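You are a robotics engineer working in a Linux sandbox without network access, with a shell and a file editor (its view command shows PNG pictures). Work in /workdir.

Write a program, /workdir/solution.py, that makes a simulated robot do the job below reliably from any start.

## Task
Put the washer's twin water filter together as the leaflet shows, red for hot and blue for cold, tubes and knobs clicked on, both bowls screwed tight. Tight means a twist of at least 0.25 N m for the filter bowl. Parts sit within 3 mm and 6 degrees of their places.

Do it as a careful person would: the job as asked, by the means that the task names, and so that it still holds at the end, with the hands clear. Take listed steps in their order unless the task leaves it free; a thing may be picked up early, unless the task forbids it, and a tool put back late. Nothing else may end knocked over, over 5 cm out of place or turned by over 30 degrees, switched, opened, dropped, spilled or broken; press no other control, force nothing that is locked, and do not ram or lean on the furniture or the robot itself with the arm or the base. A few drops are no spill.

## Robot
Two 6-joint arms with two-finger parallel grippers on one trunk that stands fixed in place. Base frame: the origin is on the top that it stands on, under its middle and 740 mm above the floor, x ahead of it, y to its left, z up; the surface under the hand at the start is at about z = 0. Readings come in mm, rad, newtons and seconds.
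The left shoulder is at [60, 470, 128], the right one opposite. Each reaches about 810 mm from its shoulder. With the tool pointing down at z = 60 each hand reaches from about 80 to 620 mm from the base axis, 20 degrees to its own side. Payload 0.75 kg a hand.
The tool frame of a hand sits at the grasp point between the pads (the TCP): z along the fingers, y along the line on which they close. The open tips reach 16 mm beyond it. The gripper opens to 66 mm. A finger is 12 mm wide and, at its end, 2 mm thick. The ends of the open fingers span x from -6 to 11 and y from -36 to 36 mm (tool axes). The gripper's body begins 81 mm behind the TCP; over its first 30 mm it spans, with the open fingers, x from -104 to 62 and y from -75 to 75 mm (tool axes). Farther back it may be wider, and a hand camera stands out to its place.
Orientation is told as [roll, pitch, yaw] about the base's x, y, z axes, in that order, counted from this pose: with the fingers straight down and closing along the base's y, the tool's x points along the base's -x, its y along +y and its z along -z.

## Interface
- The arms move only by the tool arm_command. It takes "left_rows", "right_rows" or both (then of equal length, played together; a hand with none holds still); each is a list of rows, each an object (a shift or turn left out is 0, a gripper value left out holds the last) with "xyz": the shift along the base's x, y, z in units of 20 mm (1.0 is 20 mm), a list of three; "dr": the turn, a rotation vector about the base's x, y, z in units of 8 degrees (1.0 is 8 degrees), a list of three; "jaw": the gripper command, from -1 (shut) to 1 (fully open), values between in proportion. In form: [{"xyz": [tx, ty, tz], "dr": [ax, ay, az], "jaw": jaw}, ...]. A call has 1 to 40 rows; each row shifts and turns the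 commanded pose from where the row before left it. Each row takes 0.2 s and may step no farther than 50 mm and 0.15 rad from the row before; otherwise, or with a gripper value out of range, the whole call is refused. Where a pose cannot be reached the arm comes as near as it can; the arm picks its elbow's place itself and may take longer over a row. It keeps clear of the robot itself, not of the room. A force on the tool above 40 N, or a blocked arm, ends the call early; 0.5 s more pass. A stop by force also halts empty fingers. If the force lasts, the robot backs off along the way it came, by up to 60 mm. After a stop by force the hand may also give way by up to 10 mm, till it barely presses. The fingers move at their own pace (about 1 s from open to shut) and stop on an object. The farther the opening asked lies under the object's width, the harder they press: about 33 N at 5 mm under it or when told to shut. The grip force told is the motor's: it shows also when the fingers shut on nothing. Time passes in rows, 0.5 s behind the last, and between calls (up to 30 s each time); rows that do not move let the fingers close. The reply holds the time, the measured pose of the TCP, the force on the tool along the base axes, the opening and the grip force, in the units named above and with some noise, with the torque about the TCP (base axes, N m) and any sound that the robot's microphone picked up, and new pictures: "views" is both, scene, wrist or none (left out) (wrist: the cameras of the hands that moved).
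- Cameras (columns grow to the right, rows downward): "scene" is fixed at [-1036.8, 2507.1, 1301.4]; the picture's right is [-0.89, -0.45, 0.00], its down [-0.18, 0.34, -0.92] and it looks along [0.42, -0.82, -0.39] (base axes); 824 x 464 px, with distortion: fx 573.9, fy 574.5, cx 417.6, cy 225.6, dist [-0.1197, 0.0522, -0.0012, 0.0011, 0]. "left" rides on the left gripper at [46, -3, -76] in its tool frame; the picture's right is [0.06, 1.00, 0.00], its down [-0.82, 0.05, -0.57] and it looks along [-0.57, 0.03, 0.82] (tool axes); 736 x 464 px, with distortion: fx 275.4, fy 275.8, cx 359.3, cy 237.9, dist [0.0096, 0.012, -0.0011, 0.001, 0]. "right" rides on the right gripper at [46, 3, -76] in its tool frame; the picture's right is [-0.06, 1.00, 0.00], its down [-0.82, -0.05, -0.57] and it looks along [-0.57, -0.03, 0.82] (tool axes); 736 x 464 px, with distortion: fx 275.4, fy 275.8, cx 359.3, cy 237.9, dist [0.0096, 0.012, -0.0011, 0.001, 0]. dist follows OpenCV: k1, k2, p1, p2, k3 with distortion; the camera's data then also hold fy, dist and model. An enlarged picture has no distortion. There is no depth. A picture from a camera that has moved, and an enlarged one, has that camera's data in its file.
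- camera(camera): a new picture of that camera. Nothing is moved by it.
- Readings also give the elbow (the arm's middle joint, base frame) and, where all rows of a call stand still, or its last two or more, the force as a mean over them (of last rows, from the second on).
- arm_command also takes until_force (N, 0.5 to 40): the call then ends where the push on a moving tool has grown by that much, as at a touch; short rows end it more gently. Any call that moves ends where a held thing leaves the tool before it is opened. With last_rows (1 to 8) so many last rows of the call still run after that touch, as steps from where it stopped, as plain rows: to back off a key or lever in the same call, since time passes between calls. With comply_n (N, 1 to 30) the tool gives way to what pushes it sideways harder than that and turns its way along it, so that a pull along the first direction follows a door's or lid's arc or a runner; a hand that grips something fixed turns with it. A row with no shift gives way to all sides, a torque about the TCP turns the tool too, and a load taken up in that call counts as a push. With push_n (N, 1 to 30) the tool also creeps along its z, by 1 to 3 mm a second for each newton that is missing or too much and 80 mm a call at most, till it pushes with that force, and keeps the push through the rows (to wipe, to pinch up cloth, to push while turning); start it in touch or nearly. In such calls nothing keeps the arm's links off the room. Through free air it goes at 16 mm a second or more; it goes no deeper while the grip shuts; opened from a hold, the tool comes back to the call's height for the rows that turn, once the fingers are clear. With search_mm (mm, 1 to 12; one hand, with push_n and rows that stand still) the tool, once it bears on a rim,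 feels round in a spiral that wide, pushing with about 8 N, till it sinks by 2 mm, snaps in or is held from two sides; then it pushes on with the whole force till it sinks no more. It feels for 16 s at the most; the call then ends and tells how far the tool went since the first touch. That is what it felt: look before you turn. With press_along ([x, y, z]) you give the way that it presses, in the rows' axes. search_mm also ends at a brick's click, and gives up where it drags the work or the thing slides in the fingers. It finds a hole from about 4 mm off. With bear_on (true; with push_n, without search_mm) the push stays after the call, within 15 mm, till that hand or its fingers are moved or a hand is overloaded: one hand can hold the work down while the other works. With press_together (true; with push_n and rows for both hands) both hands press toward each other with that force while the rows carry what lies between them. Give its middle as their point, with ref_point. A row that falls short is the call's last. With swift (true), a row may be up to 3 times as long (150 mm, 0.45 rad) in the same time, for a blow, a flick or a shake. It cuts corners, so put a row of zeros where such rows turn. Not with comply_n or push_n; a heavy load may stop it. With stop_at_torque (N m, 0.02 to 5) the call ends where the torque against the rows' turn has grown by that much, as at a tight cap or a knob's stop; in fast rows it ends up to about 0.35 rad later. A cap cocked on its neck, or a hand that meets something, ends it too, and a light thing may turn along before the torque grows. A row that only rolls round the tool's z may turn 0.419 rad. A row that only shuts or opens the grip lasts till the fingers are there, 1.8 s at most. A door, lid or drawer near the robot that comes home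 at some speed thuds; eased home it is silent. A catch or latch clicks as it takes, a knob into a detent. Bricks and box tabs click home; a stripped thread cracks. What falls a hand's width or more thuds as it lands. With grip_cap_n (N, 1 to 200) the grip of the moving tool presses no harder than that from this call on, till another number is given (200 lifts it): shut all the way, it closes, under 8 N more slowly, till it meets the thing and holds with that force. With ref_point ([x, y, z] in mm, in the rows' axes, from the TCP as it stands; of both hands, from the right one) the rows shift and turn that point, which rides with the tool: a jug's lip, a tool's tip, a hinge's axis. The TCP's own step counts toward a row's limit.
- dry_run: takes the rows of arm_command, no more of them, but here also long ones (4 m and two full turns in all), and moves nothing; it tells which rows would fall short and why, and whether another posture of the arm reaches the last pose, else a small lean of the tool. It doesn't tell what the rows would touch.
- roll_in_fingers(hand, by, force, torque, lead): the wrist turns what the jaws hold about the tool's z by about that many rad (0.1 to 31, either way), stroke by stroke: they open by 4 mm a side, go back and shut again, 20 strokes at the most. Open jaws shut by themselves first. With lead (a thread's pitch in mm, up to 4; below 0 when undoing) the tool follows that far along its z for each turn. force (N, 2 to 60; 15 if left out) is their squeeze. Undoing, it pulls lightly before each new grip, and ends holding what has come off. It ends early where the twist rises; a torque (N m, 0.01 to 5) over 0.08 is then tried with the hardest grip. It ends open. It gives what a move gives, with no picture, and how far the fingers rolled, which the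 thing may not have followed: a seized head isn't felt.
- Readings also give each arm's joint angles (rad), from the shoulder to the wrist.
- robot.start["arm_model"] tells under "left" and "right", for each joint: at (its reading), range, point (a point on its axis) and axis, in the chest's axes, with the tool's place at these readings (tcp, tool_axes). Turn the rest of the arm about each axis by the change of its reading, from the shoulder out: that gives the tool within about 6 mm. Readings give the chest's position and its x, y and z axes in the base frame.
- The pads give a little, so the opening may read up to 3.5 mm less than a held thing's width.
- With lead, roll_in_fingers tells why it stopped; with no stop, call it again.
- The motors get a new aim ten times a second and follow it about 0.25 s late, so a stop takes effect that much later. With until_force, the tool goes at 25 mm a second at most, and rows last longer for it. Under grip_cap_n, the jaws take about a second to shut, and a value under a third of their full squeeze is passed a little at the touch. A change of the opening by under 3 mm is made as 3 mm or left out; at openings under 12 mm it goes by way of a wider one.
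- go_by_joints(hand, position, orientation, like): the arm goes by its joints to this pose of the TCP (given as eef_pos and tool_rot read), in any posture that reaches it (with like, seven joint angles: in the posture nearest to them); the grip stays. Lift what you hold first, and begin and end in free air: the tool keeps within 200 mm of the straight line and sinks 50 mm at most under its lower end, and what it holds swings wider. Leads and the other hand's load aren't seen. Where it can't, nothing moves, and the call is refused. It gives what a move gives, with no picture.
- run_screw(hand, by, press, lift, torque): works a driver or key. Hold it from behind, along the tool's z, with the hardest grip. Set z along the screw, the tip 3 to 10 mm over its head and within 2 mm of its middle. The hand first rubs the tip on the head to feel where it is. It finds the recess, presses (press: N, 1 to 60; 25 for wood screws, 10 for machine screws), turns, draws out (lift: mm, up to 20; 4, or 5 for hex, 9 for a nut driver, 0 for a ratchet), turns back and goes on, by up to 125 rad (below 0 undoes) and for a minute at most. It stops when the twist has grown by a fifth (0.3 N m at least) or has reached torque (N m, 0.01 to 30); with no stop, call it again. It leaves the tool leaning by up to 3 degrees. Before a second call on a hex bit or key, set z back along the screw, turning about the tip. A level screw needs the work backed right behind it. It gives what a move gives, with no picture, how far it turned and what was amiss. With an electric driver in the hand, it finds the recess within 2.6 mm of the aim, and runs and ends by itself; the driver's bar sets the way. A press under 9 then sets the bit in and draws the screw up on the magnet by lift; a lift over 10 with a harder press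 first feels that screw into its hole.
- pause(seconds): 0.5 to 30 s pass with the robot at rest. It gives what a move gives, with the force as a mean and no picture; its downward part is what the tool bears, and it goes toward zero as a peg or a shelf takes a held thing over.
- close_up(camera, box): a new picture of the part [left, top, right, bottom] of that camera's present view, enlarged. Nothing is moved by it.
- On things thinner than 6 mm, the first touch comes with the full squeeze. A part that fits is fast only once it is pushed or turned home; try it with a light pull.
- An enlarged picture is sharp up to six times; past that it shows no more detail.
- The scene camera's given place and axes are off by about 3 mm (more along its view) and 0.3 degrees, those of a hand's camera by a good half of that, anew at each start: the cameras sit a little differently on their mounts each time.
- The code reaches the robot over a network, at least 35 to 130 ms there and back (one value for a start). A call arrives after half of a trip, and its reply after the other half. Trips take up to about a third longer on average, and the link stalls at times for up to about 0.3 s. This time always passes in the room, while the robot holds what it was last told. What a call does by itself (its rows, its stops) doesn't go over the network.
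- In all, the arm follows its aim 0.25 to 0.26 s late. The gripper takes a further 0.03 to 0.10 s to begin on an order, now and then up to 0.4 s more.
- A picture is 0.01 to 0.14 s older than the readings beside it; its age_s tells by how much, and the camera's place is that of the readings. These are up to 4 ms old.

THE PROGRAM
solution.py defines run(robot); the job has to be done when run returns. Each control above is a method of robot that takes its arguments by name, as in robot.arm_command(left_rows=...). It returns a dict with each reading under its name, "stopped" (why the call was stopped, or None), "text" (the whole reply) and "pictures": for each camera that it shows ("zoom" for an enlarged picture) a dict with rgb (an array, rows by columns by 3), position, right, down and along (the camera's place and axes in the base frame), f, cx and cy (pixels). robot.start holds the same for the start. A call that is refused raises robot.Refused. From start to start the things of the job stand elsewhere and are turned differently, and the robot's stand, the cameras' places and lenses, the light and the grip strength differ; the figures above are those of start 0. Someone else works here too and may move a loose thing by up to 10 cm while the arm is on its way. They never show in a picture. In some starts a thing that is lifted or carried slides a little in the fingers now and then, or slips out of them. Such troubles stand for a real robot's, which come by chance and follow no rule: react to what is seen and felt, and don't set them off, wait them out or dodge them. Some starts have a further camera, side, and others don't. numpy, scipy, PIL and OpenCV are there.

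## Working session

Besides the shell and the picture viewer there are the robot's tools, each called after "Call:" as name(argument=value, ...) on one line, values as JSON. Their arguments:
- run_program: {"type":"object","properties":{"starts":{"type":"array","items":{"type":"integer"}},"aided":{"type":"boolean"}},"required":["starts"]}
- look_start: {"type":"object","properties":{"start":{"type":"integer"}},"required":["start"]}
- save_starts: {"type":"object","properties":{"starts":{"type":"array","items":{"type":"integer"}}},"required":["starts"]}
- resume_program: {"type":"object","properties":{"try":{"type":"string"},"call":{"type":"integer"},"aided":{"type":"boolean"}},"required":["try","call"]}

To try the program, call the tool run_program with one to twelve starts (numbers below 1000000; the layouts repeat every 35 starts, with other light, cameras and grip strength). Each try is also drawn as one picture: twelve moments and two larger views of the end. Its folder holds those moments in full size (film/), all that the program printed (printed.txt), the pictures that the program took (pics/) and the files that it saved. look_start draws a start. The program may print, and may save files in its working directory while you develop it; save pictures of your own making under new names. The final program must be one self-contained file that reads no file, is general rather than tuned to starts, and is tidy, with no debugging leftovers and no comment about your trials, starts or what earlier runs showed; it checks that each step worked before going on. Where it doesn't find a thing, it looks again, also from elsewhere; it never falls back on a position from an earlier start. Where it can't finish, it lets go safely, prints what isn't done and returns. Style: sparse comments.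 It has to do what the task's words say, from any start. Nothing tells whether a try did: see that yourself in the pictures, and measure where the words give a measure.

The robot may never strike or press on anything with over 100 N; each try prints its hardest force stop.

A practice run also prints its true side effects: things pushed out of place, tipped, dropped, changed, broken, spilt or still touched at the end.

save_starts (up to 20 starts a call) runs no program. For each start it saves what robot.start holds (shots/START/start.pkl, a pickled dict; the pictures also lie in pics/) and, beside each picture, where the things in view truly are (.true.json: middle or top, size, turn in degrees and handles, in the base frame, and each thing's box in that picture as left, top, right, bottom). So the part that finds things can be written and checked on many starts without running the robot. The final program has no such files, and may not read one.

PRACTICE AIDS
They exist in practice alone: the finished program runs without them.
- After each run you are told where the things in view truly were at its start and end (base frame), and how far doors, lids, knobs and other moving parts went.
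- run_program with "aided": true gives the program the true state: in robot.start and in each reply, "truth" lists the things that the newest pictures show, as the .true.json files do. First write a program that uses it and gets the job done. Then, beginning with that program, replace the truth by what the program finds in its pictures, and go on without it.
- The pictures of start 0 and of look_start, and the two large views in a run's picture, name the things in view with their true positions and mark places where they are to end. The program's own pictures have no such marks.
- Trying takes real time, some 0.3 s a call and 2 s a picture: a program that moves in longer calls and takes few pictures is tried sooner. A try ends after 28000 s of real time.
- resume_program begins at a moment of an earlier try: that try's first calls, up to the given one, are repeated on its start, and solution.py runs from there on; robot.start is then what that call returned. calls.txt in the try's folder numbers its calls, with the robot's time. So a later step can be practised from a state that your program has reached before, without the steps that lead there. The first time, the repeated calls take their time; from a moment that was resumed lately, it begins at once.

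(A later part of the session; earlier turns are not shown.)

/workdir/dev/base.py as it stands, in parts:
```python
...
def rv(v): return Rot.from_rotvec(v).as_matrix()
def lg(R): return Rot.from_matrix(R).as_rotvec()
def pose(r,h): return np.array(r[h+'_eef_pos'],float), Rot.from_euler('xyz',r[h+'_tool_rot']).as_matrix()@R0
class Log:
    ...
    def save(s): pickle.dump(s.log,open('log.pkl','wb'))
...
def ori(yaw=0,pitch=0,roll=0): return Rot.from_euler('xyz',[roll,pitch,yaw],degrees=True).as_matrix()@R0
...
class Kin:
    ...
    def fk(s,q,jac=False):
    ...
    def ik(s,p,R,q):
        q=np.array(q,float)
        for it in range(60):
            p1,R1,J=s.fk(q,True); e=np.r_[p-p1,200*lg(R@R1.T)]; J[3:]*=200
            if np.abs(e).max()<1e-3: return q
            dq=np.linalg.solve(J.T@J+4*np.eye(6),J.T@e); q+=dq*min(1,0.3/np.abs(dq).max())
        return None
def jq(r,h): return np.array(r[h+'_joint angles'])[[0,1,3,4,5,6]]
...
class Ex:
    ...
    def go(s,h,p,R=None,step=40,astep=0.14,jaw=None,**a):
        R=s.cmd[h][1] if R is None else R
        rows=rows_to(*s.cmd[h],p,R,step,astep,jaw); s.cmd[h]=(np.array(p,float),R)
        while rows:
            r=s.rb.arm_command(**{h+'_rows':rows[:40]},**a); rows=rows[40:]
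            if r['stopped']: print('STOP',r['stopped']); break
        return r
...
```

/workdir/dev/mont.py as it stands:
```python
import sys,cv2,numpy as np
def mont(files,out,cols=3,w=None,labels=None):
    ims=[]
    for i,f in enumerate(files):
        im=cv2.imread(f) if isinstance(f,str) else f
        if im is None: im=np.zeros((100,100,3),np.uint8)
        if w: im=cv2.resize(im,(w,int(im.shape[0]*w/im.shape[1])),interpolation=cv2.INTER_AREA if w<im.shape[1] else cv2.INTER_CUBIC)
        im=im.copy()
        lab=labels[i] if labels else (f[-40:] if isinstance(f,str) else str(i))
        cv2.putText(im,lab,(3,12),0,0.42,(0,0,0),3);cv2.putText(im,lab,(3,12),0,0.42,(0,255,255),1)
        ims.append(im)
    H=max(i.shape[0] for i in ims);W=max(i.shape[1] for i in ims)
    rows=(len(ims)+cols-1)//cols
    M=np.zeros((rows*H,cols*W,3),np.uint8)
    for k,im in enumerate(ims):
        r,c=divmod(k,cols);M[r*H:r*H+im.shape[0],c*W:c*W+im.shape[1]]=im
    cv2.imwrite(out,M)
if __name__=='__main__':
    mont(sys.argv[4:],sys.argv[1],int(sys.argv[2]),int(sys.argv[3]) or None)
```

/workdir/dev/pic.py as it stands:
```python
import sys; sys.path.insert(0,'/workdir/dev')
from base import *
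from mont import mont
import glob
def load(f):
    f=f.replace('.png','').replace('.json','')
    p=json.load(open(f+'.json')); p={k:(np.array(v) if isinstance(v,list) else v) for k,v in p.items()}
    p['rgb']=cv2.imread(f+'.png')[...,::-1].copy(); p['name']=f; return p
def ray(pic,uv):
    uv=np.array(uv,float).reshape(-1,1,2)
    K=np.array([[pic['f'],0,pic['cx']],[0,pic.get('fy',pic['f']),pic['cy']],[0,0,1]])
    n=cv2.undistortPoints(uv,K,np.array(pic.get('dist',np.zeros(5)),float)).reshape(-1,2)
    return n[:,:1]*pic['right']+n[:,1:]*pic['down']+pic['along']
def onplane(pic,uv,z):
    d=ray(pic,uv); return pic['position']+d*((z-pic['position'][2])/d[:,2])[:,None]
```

View /workdir/dev/m.png

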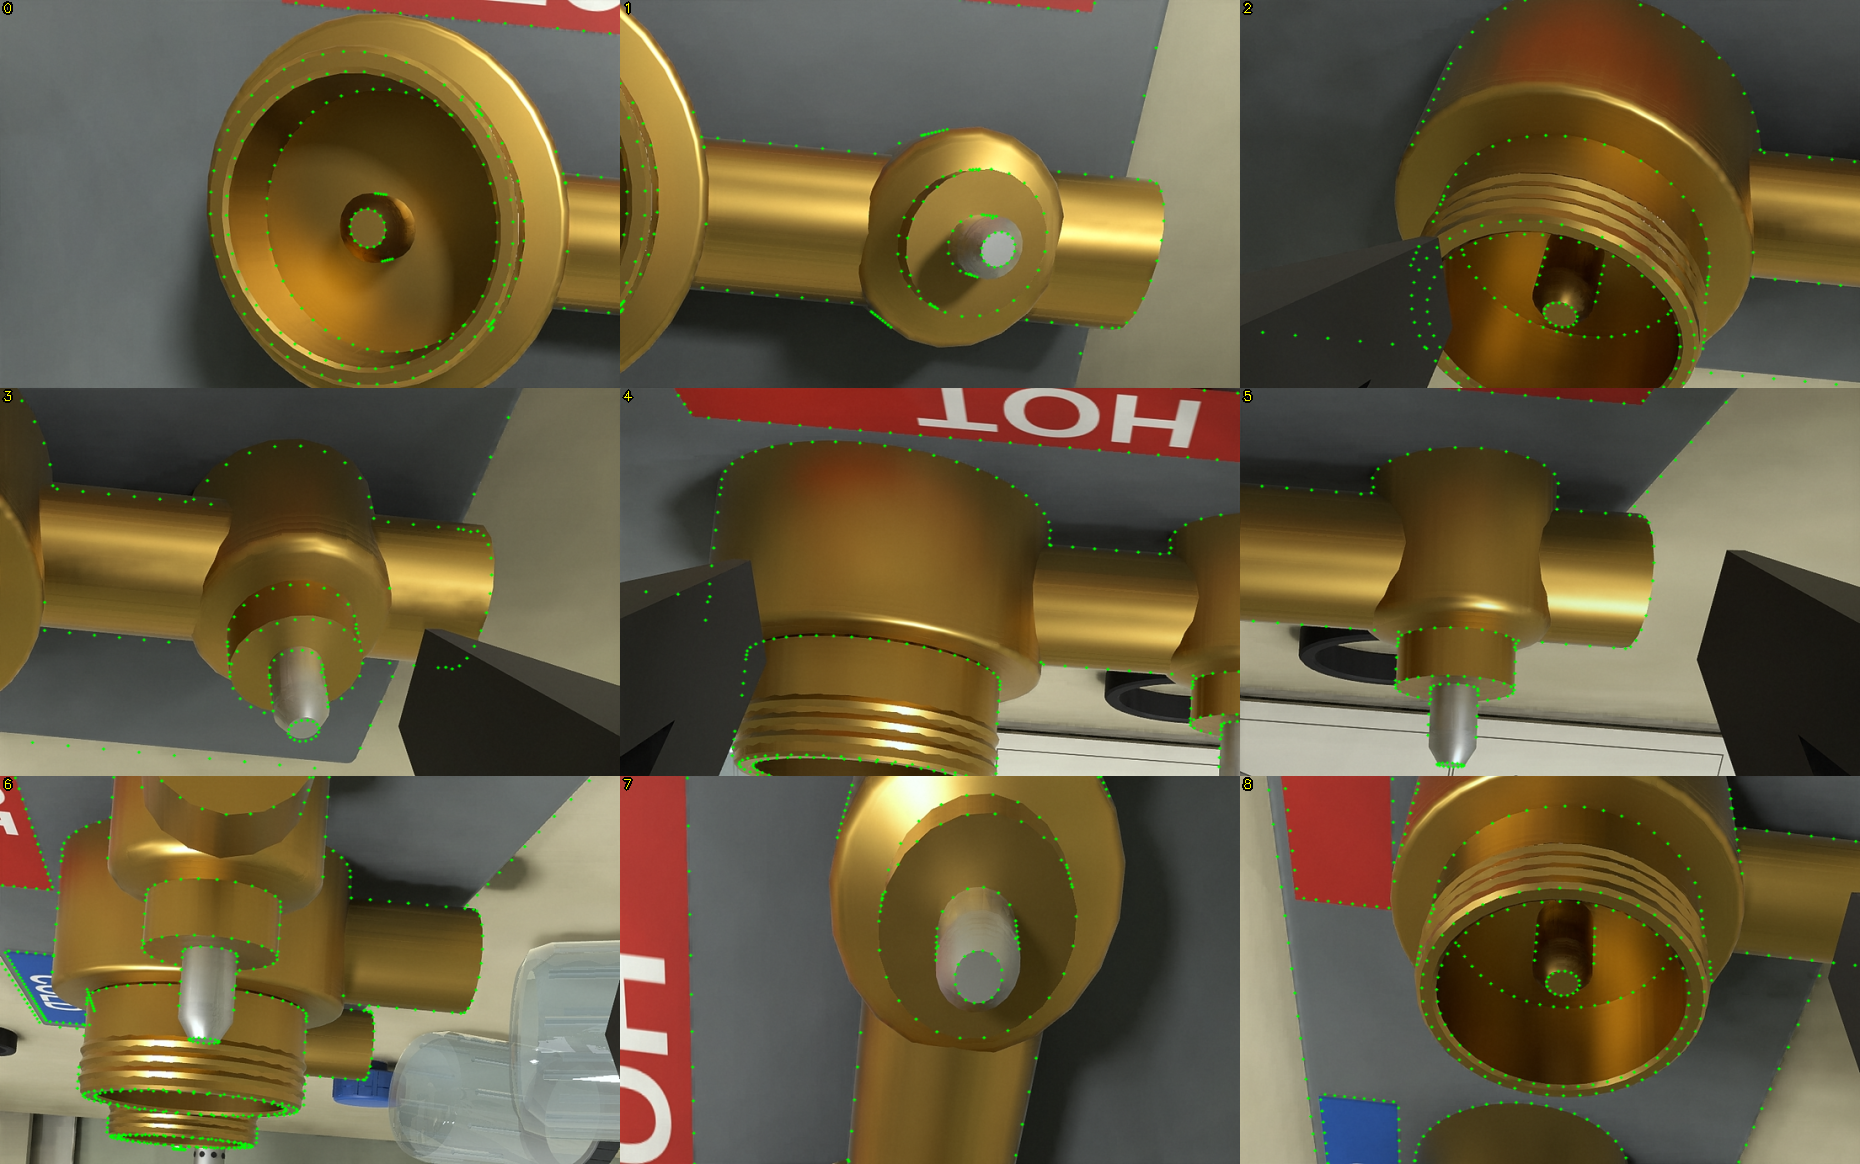

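```bash
cd /workdir
python3 - <<'E'
import sys; sys.path.insert(0,'/workdir/dev')
from pic import *
for s in range(35):
    d=pickle.load(open(f'shots/{s}/start.pkl','rb')); o=f'{s:2d} '
    for h in('left','right'):
        p,R=pose(d,h); c=d['pictures'][h]; im=c['rgb'].astype(float)
        t=np.median(im[:170].reshape(-1,3),0); n=np.median(np.abs(im[:150,1:,1]-im[:150,:-1,1]))
        if h=='left': o+=f"{R.T@(c['position']-p)} {R.T@c['along']} f{c['f']:.0f} {c['cx']:.0f} {c['cy']:.0f} {c['rgb'].shape[1]} "
        o+=f" | {p.round().astype(int)} T{t.astype(int)} n{n:.0f}"
    print(o,np.round(d['left_tool_rot'],1))
E
```

```text
 0 [ 45.68  -3.12 -76.43] [-0.57  0.04  0.82] f275 359 238 736  | [324 140 220] T[132 114  88] n1 | [ 320 -147  220] T[130 117  90] n1 [ 0.  0. -0.]
 1 [ 46.28  -3.07 -76.44] [-0.57  0.03  0.82] f275 359 238 736  | [324 138 221] T[186 165 128] n1 | [ 316 -156  242] T[157 145 115] n1 [ 0.  0. -0.]
 2 [ 47.07  -2.41 -76.33] [-0.57  0.03  0.82] f275 359 238 736  | [348  52 219] T[138 126  96] n1 | [ 295 -195  272] T[150 133  96] n1 [ 0.  0. -0.]
 3 [ 47.12  -2.31 -76.13] [-0.57  0.03  0.82] f275 359 238 736  | [339  95 243] T[131 123  99] n2 | [ 308 -172  256] T[133 120  94] n2 [ 0.  0. -0.]
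 4 [ 47.37  -2.67 -76.41] [-0.57  0.04  0.82] f275 359 238 736  | [325 137 220] T[101  88  80] n1 | [ 295 -194  288] T[130 114  87] n1 [ 0.  0. -0.]
 5 [ 46.37  -3.52 -76.14] [-0.57  0.03  0.82] f275 359 238 736  | [347  65 220] T[179 159 122] n1 | [ 274 -224  319] T[139 126  96] n1 [ 0.  0. -0.]
 6 [ 45.88  -3.39 -76.78] [-0.57  0.03  0.82] f275 359 238 736  | [396 470 260] T[133 124  94] n1 | [ 332 -428  266] T[149 140 108] n1 [0. 0. 0.]
 7 [ 46.92  -3.02 -76.22] [-0.57  0.03  0.82] f275 359 238 736  | [280  67 275] T[152 136 107] n2 | [ 290 -201  288] T[129 112  82] n1 [ 0.  0. -0.]
 8 [ 45.96  -1.92 -76.27] [-0.58  0.03  0.82] f275 359 238 736  | [395 470 204] T[195 181 142] n1 | [ 284 -307  332] T[161 142 107] n1 [ 0.  0. -0.]
 9 [ 47.13  -2.53 -76.22] [-0.57  0.03  0.82] f275 359 238 736  | [363 206 221] T[114 100  75] n1 | [286 -39 268] T[136 124 101] n1 [ 0.  0. -0.]
10 [ 46.75  -2.41 -76.38] [-0.57  0.04  0.82] f275 359 238 736  | [350  45 220] T[155 140 112] n2 | [ 332 -254  287] T[156 137 105] n1 [ 0.  0. -0.]
11 [ 46.29  -2.35 -76.27] [-0.57  0.04  0.82] f275 359 238 736  | [348  54 220] T[180 155 118] n1 | [ 345 -235  222] T[169 156 125] n1 [ 0.  0. -0.]
12 [ 47.11  -3.36 -76.43] [-0.57  0.03  0.82] f275 359 238 736  | [278  77 275] T[139 136 115] n1 | [ 390 -245  222] T[146 136 109] n1 [ 0.  0. -0.]
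13 [ 46.58  -1.75 -76.82] [-0.57  0.03  0.82] f275 359 238 736  | [348  54 239] T[153 141 111] n1 | [ 294 -196  266] T[112 109  86] n1 [ 0.  0. -0.]
14 [ 46.17  -3.41 -76.73] [-0.57  0.03  0.82] f275 359 238 736  | [326 134 221] T[146 137 109] n2 | [ 358 -215  222] T[115 113  90] n1 [ 0.  0. -0.]
15 [ 45.65  -2.95 -76.6 ] [-0.57  0.04  0.82] f275 359 238 736  | [335 109 247] T[114 104  85] n2 | [ 303 -181  289] T[128 113  89] n1 [ 0.  0. -0.]
16 [ 46.56  -3.11 -75.94] [-0.57  0.03  0.82] f275 359 238 736  | [288  -1 219] T[123  96  80] n1 | [ 341 -316  242] T[128 116  85] n2 [ 0.  0. -0.]
17 [ 45.83  -2.52 -76.44] [-0.58  0.03  0.82] f275 359 238 736  | [327 132 221] T[141 129  97] n2 | [ 314 -161  245] T[156 138 101] n2 [ 0.  0. -0.]
18 [ 46.35  -3.31 -76.29] [-0.57  0.03  0.82] f275 359 238 736  | [342  82 220] T[171 153 120] n1 | [ 354 -221  221] T[163 145 113] n1 [ 0.  0. -0.]
19 [ 46.3   -2.55 -76.39] [-0.57  0.04  0.82] f275 359 238 736  | [349  46 219] T[140 127 104] n1 | [ 401 -315  259] T[120 106  81] n1 [ 0.  0. -0.]
20 [ 46.95  -3.21 -76.58] [-0.57  0.03  0.82] f275 359 238 736  | [336 106 252] T[135 128 103] n1 | [ 371 -190  221] T[136 130 106] n1 [ 0.  0. -0.]
21 [ 45.72  -2.37 -76.32] [-0.57  0.03  0.82] f275 359 238 736  | [286  36 265] T[129 119  92] n2 | [ 302 -183  262] T[131 124  95] n2 [ 0.  0. -0.]
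22 [ 46.92  -2.19 -76.59] [-0.57  0.03  0.82] f275 359 238 736  | [389 622 211] T[106  99  73] n1 | [ 298 -293  289] T[160 153 122] n1 [-0.  0.  0.]
23 [ 45.92  -2.52 -76.32] [-0.57  0.04  0.82] f275 359 238 736  | [274 225 324] T[172 152 114] n1 | [352 -32 220] T[130 116  93] n2 [ 0.  0. -0.]
24 [ 47.07  -3.14 -76.24] [-0.57  0.03  0.82] f275 359 238 736  | [396 470 270] T[154 146 117] n2 | [ 314 -468  276] T[148 135 110] n2 [-0.  0. -0.]
25 [ 46.18  -2.61 -76.53] [-0.57  0.04  0.82] f275 359 238 736  | [350  46 219] T[166 149 111] n1 | [ 322 -267  246] T[132 124  93] n1 [ 0.  0. -0.]
26 [ 46.5   -1.91 -76.36] [-0.57  0.03  0.82] f275 359 238 736  | [331 122 221] T[120 118 100] n2 | [ 346 -232  251] T[128 121  96] n1 [ 0.  0. -0.]
27 [ 46.87  -3.36 -76.4 ] [-0.58  0.03  0.82] f275 359 238 736  | [411 561 214] T[112 102  79] n2 | [ 264 -325  349] T[145 137 108] n2 [-0.  0.  0.]
28 [ 46.25  -2.31 -76.47] [-0.57  0.04  0.82] f275 359 238 736  | [333 115 221] T[145 140 119] n1 | [ 324 -139  222] T[161 152 126] n2 [ 0.  0. -0.]
29 [ 46.28  -2.21 -76.62] [-0.57  0.04  0.82] f275 359 238 736  | [325 137 221] T[140 115  89] n1 | [ 299 -188  280] T[128 119  93] n1 [ 0.  0. -0.]
30 [ 46.92  -2.92 -76.23] [-0.58  0.03  0.82] f275 359 238 736  | [338  99 221] T[160 140 108] n1 | [ 314 -161  222] T[161 151 118] n1 [ 0.  0. -0.]
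31 [ 45.65  -2.65 -76.27] [-0.58  0.03  0.82] f275 359 238 736  | [369 254 222] T[164 155 127] n2 | [347 -66 220] T[140 129 107] n2 [ 0.  0. -0.]
32 [ 46.65  -3.54 -76.39] [-0.57  0.03  0.82] f275 359 238 736  | [343  82 220] T[156 137  97] n1 | [ 342 -238  222] T[165 143 103] n1 [ 0.  0. -0.]
33 [ 46.03  -2.21 -76.33] [-0.57  0.03  0.82] f275 359 238 736  | [331 120 221] T[166 149 122] n1 | [ 343 -239  255] T[181 163 128] n2 [ 0.  0. -0.]
34 [ 46.47  -2.31 -76.52] [-0.58  0.03  0.82] f275 359 238 736  | [331 123 259] T[109  98  76] n2 | [ 325 -135  220] T[137 115  89] n1 [ 0.  0. -0.]
```

```bash
cd /workdir; cat >> dev/base.py <<'E'
def jrows(K,q0,q1,step=45,astep=.14):
    n=1
    while True:
        P=[K.fk(q0+(q1-q0)*t) for t in np.linspace(0,1,n+1)]
        d=[(b[0]-a[0],lg(b[1]@a[1].T)) for a,b in zip(P,P[1:])]
        m=max(max(np.linalg.norm(a)/step,np.linalg.norm(b)/astep) for a,b in d)
        if m<=1: return [{'xyz':list(a/20),'dr':list(np.degrees(b)/8)} for a,b in d]
        n=int(np.ceil(n*m))
E
cat > dev/e3.py <<'E'
def run(robot):
    E=Ex(robot); rb=E.rb; rng=np.random.default_rng(int(robot.start['left_eef_pos'][0]*10))
    M=[t for t in robot.start['truth']['things'] if 'manifold' in t['name']][0] if isinstance(robot.start['truth'],dict) else [t for t in robot.start['truth'] if 'manifold' in t['name']][0]
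    c=np.array(M['centre']); 
    for h,s in(('left',1),('right',-1)):
        p=E.cmd[h][0].copy(); p[2]=300; p[:2]=[250,s*300]; E.go(h,p,ori())
    for h,s in(('left',1),('right',-1)): E.go(h,[290,s*480,280],ori())
    for h,s in(('left',1),('right',-1)):
        K=Kin(robot.start,h)
        for j in(1,.75,.5,.15,-.5,-1):
            rb.arm_command(**{h+'_rows':[{'jaw':j}]*3},views='wrist')
        rb.arm_command(**{h+'_rows':[{'jaw':1}]*3})
        q=K.ik(*E.cmd[h],jq(rb.last,h)); q00=q.copy(); n=0
        while n<18:
            R=rv([0,0,rng.uniform(-3.1,3.1)])@ori(0,rng.uniform(-25,25),rng.uniform(-15,15)) if n%2 else ori(rng.uniform(-180,180))
            a=np.radians(rng.uniform(5,22)); v=R@np.array([-np.sin(a),0,np.cos(a)])
            T=c+rng.uniform(-1,1,3)*[40,80,0]; p=T-v*rng.uniform(170,320)-R@np.array([46,0,-76.])
            if p[2]<140 or p[0]>400 or p[0]<130: continue
            q1=K.ik(p,R,q)
            if q1 is None or (q1<K.rng[:,0]+.15).any() or (q1>K.rng[:,1]-.15).any() or q1[2]<.55 or abs(q1[5]-q[5])>2.5: continue
            if min(K.fk(q+(q1-q)*t)[0][2] for t in np.linspace(0,1,9))<135: continue
            r=rb.arm_command(**{h+'_rows':jrows(K,q,q1)},views='wrist'); q=q1; n+=1
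            if r['stopped']: print(r['stopped']); return rb.save()
        rb.arm_command(**{h+'_rows':jrows(K,q,q00)})
    rb.save()
E
cat dev/base.py dev/e3.py > solution.py
```

```text
(no output)
```

Call:
run_program(starts=[1,3,14,20], aided=true)

```text
start 1: the program ran to its end; ended at 122 s after 56 calls; force stops 0; side effects: none; picture: runs/007_start1/film.png
truly, at the start (base frame, mm): filter manifold middle [239.0, 25.0, 31.0], turned -88.0 degrees; bowl seal middle [205.0, 392.0, 5.0], turned -7.0 degrees; red cartridge middle [254.0, -238.0, 34.0], turned -44.0 degrees; bowl seal middle [517.0, -305.0, 5.0], turned 154.0 degrees; blue cartridge middle [384.0, 197.0, 34.0], turned -4.0 degrees; strainer tube middle [261.0, 280.0, 42.0], turned -57.0 degrees; filter bowl middle [416.0, 361.0, 28.0], turned -149.0 degrees; red valve knob middle [407.0, 254.0, 11.0], turned 82.0 degrees; strainer tube middle [426.0, -184.0, 42.0], turned -122.0 degrees; filter bowl middle [454.0, -47.0, 28.0], turned -120.0 degrees; blue valve knob middle [390.0, -294.0, 11.0], turned 115.0 degrees; holder block middle [426.0, -184.0, 11.0], turned -122.0 degrees; holder block middle [261.0, 280.0, 11.0], turned -57.0 degrees; leaflet middle [640.0, 34.0, 133.0], turned -92.0 degrees
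truly, at the end (base frame, mm): filter manifold middle [239.0, 25.0, 31.0], turned -88.0 degrees; bowl seal middle [205.0, 392.0, 5.0], turned -7.0 degrees; red cartridge middle [254.0, -238.0, 34.0], turned -44.0 degrees; bowl seal middle [517.0, -305.0, 5.0], turned 154.0 degrees; blue cartridge middle [384.0, 197.0, 34.0], turned -4.0 degrees; strainer tube middle [261.0, 280.0, 42.0], turned -57.0 degrees; filter bowl middle [416.0, 361.0, 28.0], turned -149.0 degrees; red valve knob middle [407.0, 254.0, 11.0], turned 82.0 degrees; strainer tube middle [426.0, -184.0, 42.0], turned -122.0 degrees; filter bowl middle [454.0, -47.0, 28.0], turned -120.0 degrees; blue valve knob middle [390.0, -294.0, 11.0], turned 115.0 degrees; holder block middle [261.0, 280.0, 11.0], turned -57.0 degrees; holder block middle [426.0, -184.0, 11.0], turned -122.0 degrees

start 3: the program ran to its end; ended at 124 s after 56 calls; force stops 0; side effects: none; picture: runs/007_start3/film.png
truly, at the start (base frame, mm): filter manifold middle [266.0, -40.0, 31.0], turned 91.0 degrees; red cartridge middle [249.0, -407.0, 34.0], turned 164.0 degrees; bowl seal middle [334.0, -265.0, 5.0], turned -13.0 degrees; blue cartridge middle [365.0, 398.0, 34.0], turned 7.0 degrees; strainer tube middle [445.0, 405.0, 42.0], turned -83.0 degrees; filter bowl middle [394.0, 141.0, 28.0], turned -165.0 degrees; red valve knob middle [194.0, 359.0, 11.0], turned -113.0 degrees; strainer tube middle [248.0, -265.0, 42.0], turned -111.0 degrees; filter bowl middle [410.0, 13.0, 28.0], turned -127.0 degrees; blue valve knob middle [577.0, -243.0, 11.0], turned -82.0 degrees; holder block middle [248.0, -265.0, 11.0], turned -111.0 degrees; leaflet middle [615.0, 112.0, 133.0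], turned -85.0 degrees; holder block middle [445.0, 405.0, 11.0], turned -83.0 degrees
truly, at the end (base frame, mm): filter manifold middle [266.0, -40.0, 31.0], turned 91.0 degrees; bowl seal middle [174.0, 267.0, 5.0], turned -28.0 degrees; red cartridge middle [249.0, -407.0, 34.0], turned 164.0 degrees; bowl seal middle [334.0, -265.0, 5.0], turned -13.0 degrees; blue cartridge middle [365.0, 398.0, 34.0], turned 7.0 degrees; strainer tube middle [445.0, 405.0, 42.0], turned -83.0 degrees; filter bowl middle [394.0, 141.0, 28.0], turned -165.0 degrees; red valve knob middle [194.0, 359.0, 11.0], turned -113.0 degrees; strainer tube middle [248.0, -265.0, 42.0], turned -111.0 degrees; filter bowl middle [410.0, 13.0, 28.0], turned -127.0 degrees; blue valve knob middle [577.0, -243.0, 11.0], turned -82.0 degrees; holder block middle [445.0, 405.0, 11.0], turned -83.0 degrees; holder block middle [248.0, -265.0, 11.0], turned -111.0 degrees

start 14: the program ran to its end; ended at 121 s after 56 calls; force stops 0; side effects: none; picture: runs/007_start14/film.png
truly, at the start (base frame, mm): filter manifold middle [194.0, 41.0, 31.0], turned -64.0 degrees; bowl seal middle [539.0, 319.0, 5.0], turned -13.0 degrees; red cartridge middle [325.0, -242.0, 34.0], turned -95.0 degrees; bowl seal middle [169.0, -354.0, 5.0], turned 81.0 degrees; blue cartridge middle [154.0, 351.0, 34.0], turned 160.0 degrees; strainer tube middle [289.0, 279.0, 42.0], turned -52.0 degrees; filter bowl middle [408.0, 176.0, 28.0], turned 129.0 degrees; red valve knob middle [447.0, 415.0, 11.0], turned 57.0 degrees; strainer tube middle [340.0, -341.0, 42.0], turned -129.0 degrees; filter bowl middle [406.0, -102.0, 28.0], turned -66.0 degrees; blue valve knob middle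 [110.0, -179.0, 11.0], turned 87.0 degrees; holder block middle [340.0, -341.0, 11.0], turned -129.0 degrees; holder block middle [289.0, 279.0, 11.0], turned -52.0 degrees; leaflet middle [640.0, -1.0, 133.0], turned -86.0 degrees
truly, at the end (base frame, mm): filter manifold middle [194.0, 41.0, 31.0], turned -64.0 degrees; bowl seal middle [539.0, 319.0, 5.0], turned -13.0 degrees; red cartridge middle [325.0, -242.0, 34.0], turned -95.0 degrees; bowl seal middle [169.0, -354.0, 5.0], turned 81.0 degrees; blue cartridge middle [154.0, 351.0, 34.0], turned 160.0 degrees; strainer tube middle [289.0, 279.0, 42.0], turned -52.0 degrees; filter bowl middle [408.0, 176.0, 28.0], turned 129.0 degrees; red valve knob middle [447.0, 415.0, 11.0], turned 57.0 degrees; strainer tube middle [340.0, -341.0, 42.0], turned -129.0 degrees; filter bowl middle [406.0, -102.0, 28.0], turned -66.0 degrees; blue valve knob middle [110.0, -179.0, 11.0], turned 87.0 degrees; holder block middle [340.0, -341.0, 11.0], turned -129.0 degrees; holder block middle [289.0, 279.0, 11.0], turned -52.0 degrees

start 20: the program ran to its end; ended at 129 s after 56 calls; force stops 0; side effects: none; picture: runs/007_start20/film.png
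truly, at the start (base frame, mm): filter manifold middle [204.0, -10.0, 31.0], turned 63.0 degrees; bowl seal middle [229.0, 215.0, 5.0], turned -94.0 degrees; red cartridge middle [286.0, -222.0, 34.0], turned 4.0 degrees; bowl seal middle [409.0, 63.0, 5.0], turned 109.0 degrees; blue cartridge middle [120.0, 225.0, 34.0], turned -114.0 degrees; strainer tube middle [376.0, 413.0, 42.0], turned -80.0 degrees; filter bowl middle [534.0, 269.0, 28.0], turned -157.0 degrees; red valve knob middle [271.0, 362.0, 11.0], turned -104.0 degrees; strainer tube middle [397.0, -195.0, 42.0], turned -121.0 degrees; filter bowl middle [390.0, 215.0, 28.0], turned 77.0 degrees; blue valve knob middle [412.0, -354.0, 11.0], turned 139.0 degrees; holder block middle [397.0, -195.0, 11.0], turned -121.0 degrees; leaflet middle [630.0, -28.0, 133.0], turned -95.0 degrees; holder block middle [376.0, 413.0, 11.0], turned -80.0 degrees
truly, at the end (base frame, mm): filter manifold middle [204.0, -10.0, 31.0], turned 63.0 degrees; bowl seal middle [229.0, 215.0, 5.0], turned -94.0 degrees; red cartridge middle [286.0, -222.0, 34.0], turned 4.0 degrees; bowl seal middle [409.0, 63.0, 5.0], turned 109.0 degrees; blue cartridge middle [120.0, 225.0, 34.0], turned -114.0 degrees; strainer tube middle [376.0, 413.0, 42.0], turned -80.0 degrees; filter bowl middle [534.0, 269.0, 28.0], turned -157.0 degrees; red valve knob middle [271.0, 362.0, 11.0], turned -104.0 degrees; strainer tube middle [397.0, -195.0, 42.0], turned -121.0 degrees; filter bowl middle [390.0, 215.0, 28.0], turned 77.0 degrees; blue valve knob middle [412.0, -354.0, 11.0], turned 139.0 degrees; holder block middle [376.0, 413.0, 11.0], turned -80.0 degrees; holder block middle [397.0, -195.0, 11.0], turned -121.0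 degrees
```

```bash
cd /workdir; ls -d runs/*; d=$(ls -d runs/*start14|tail -1); python3 dev/mont.py dev/m.png 2 0 $(ls $d/pics/*left.png | sed -n 2,7p)
```

```text
runs/003_start1
runs/004_start6
runs/005_start4
runs/006_start4
runs/007_start1
runs/007_start14
runs/007_start20
runs/007_start3
```

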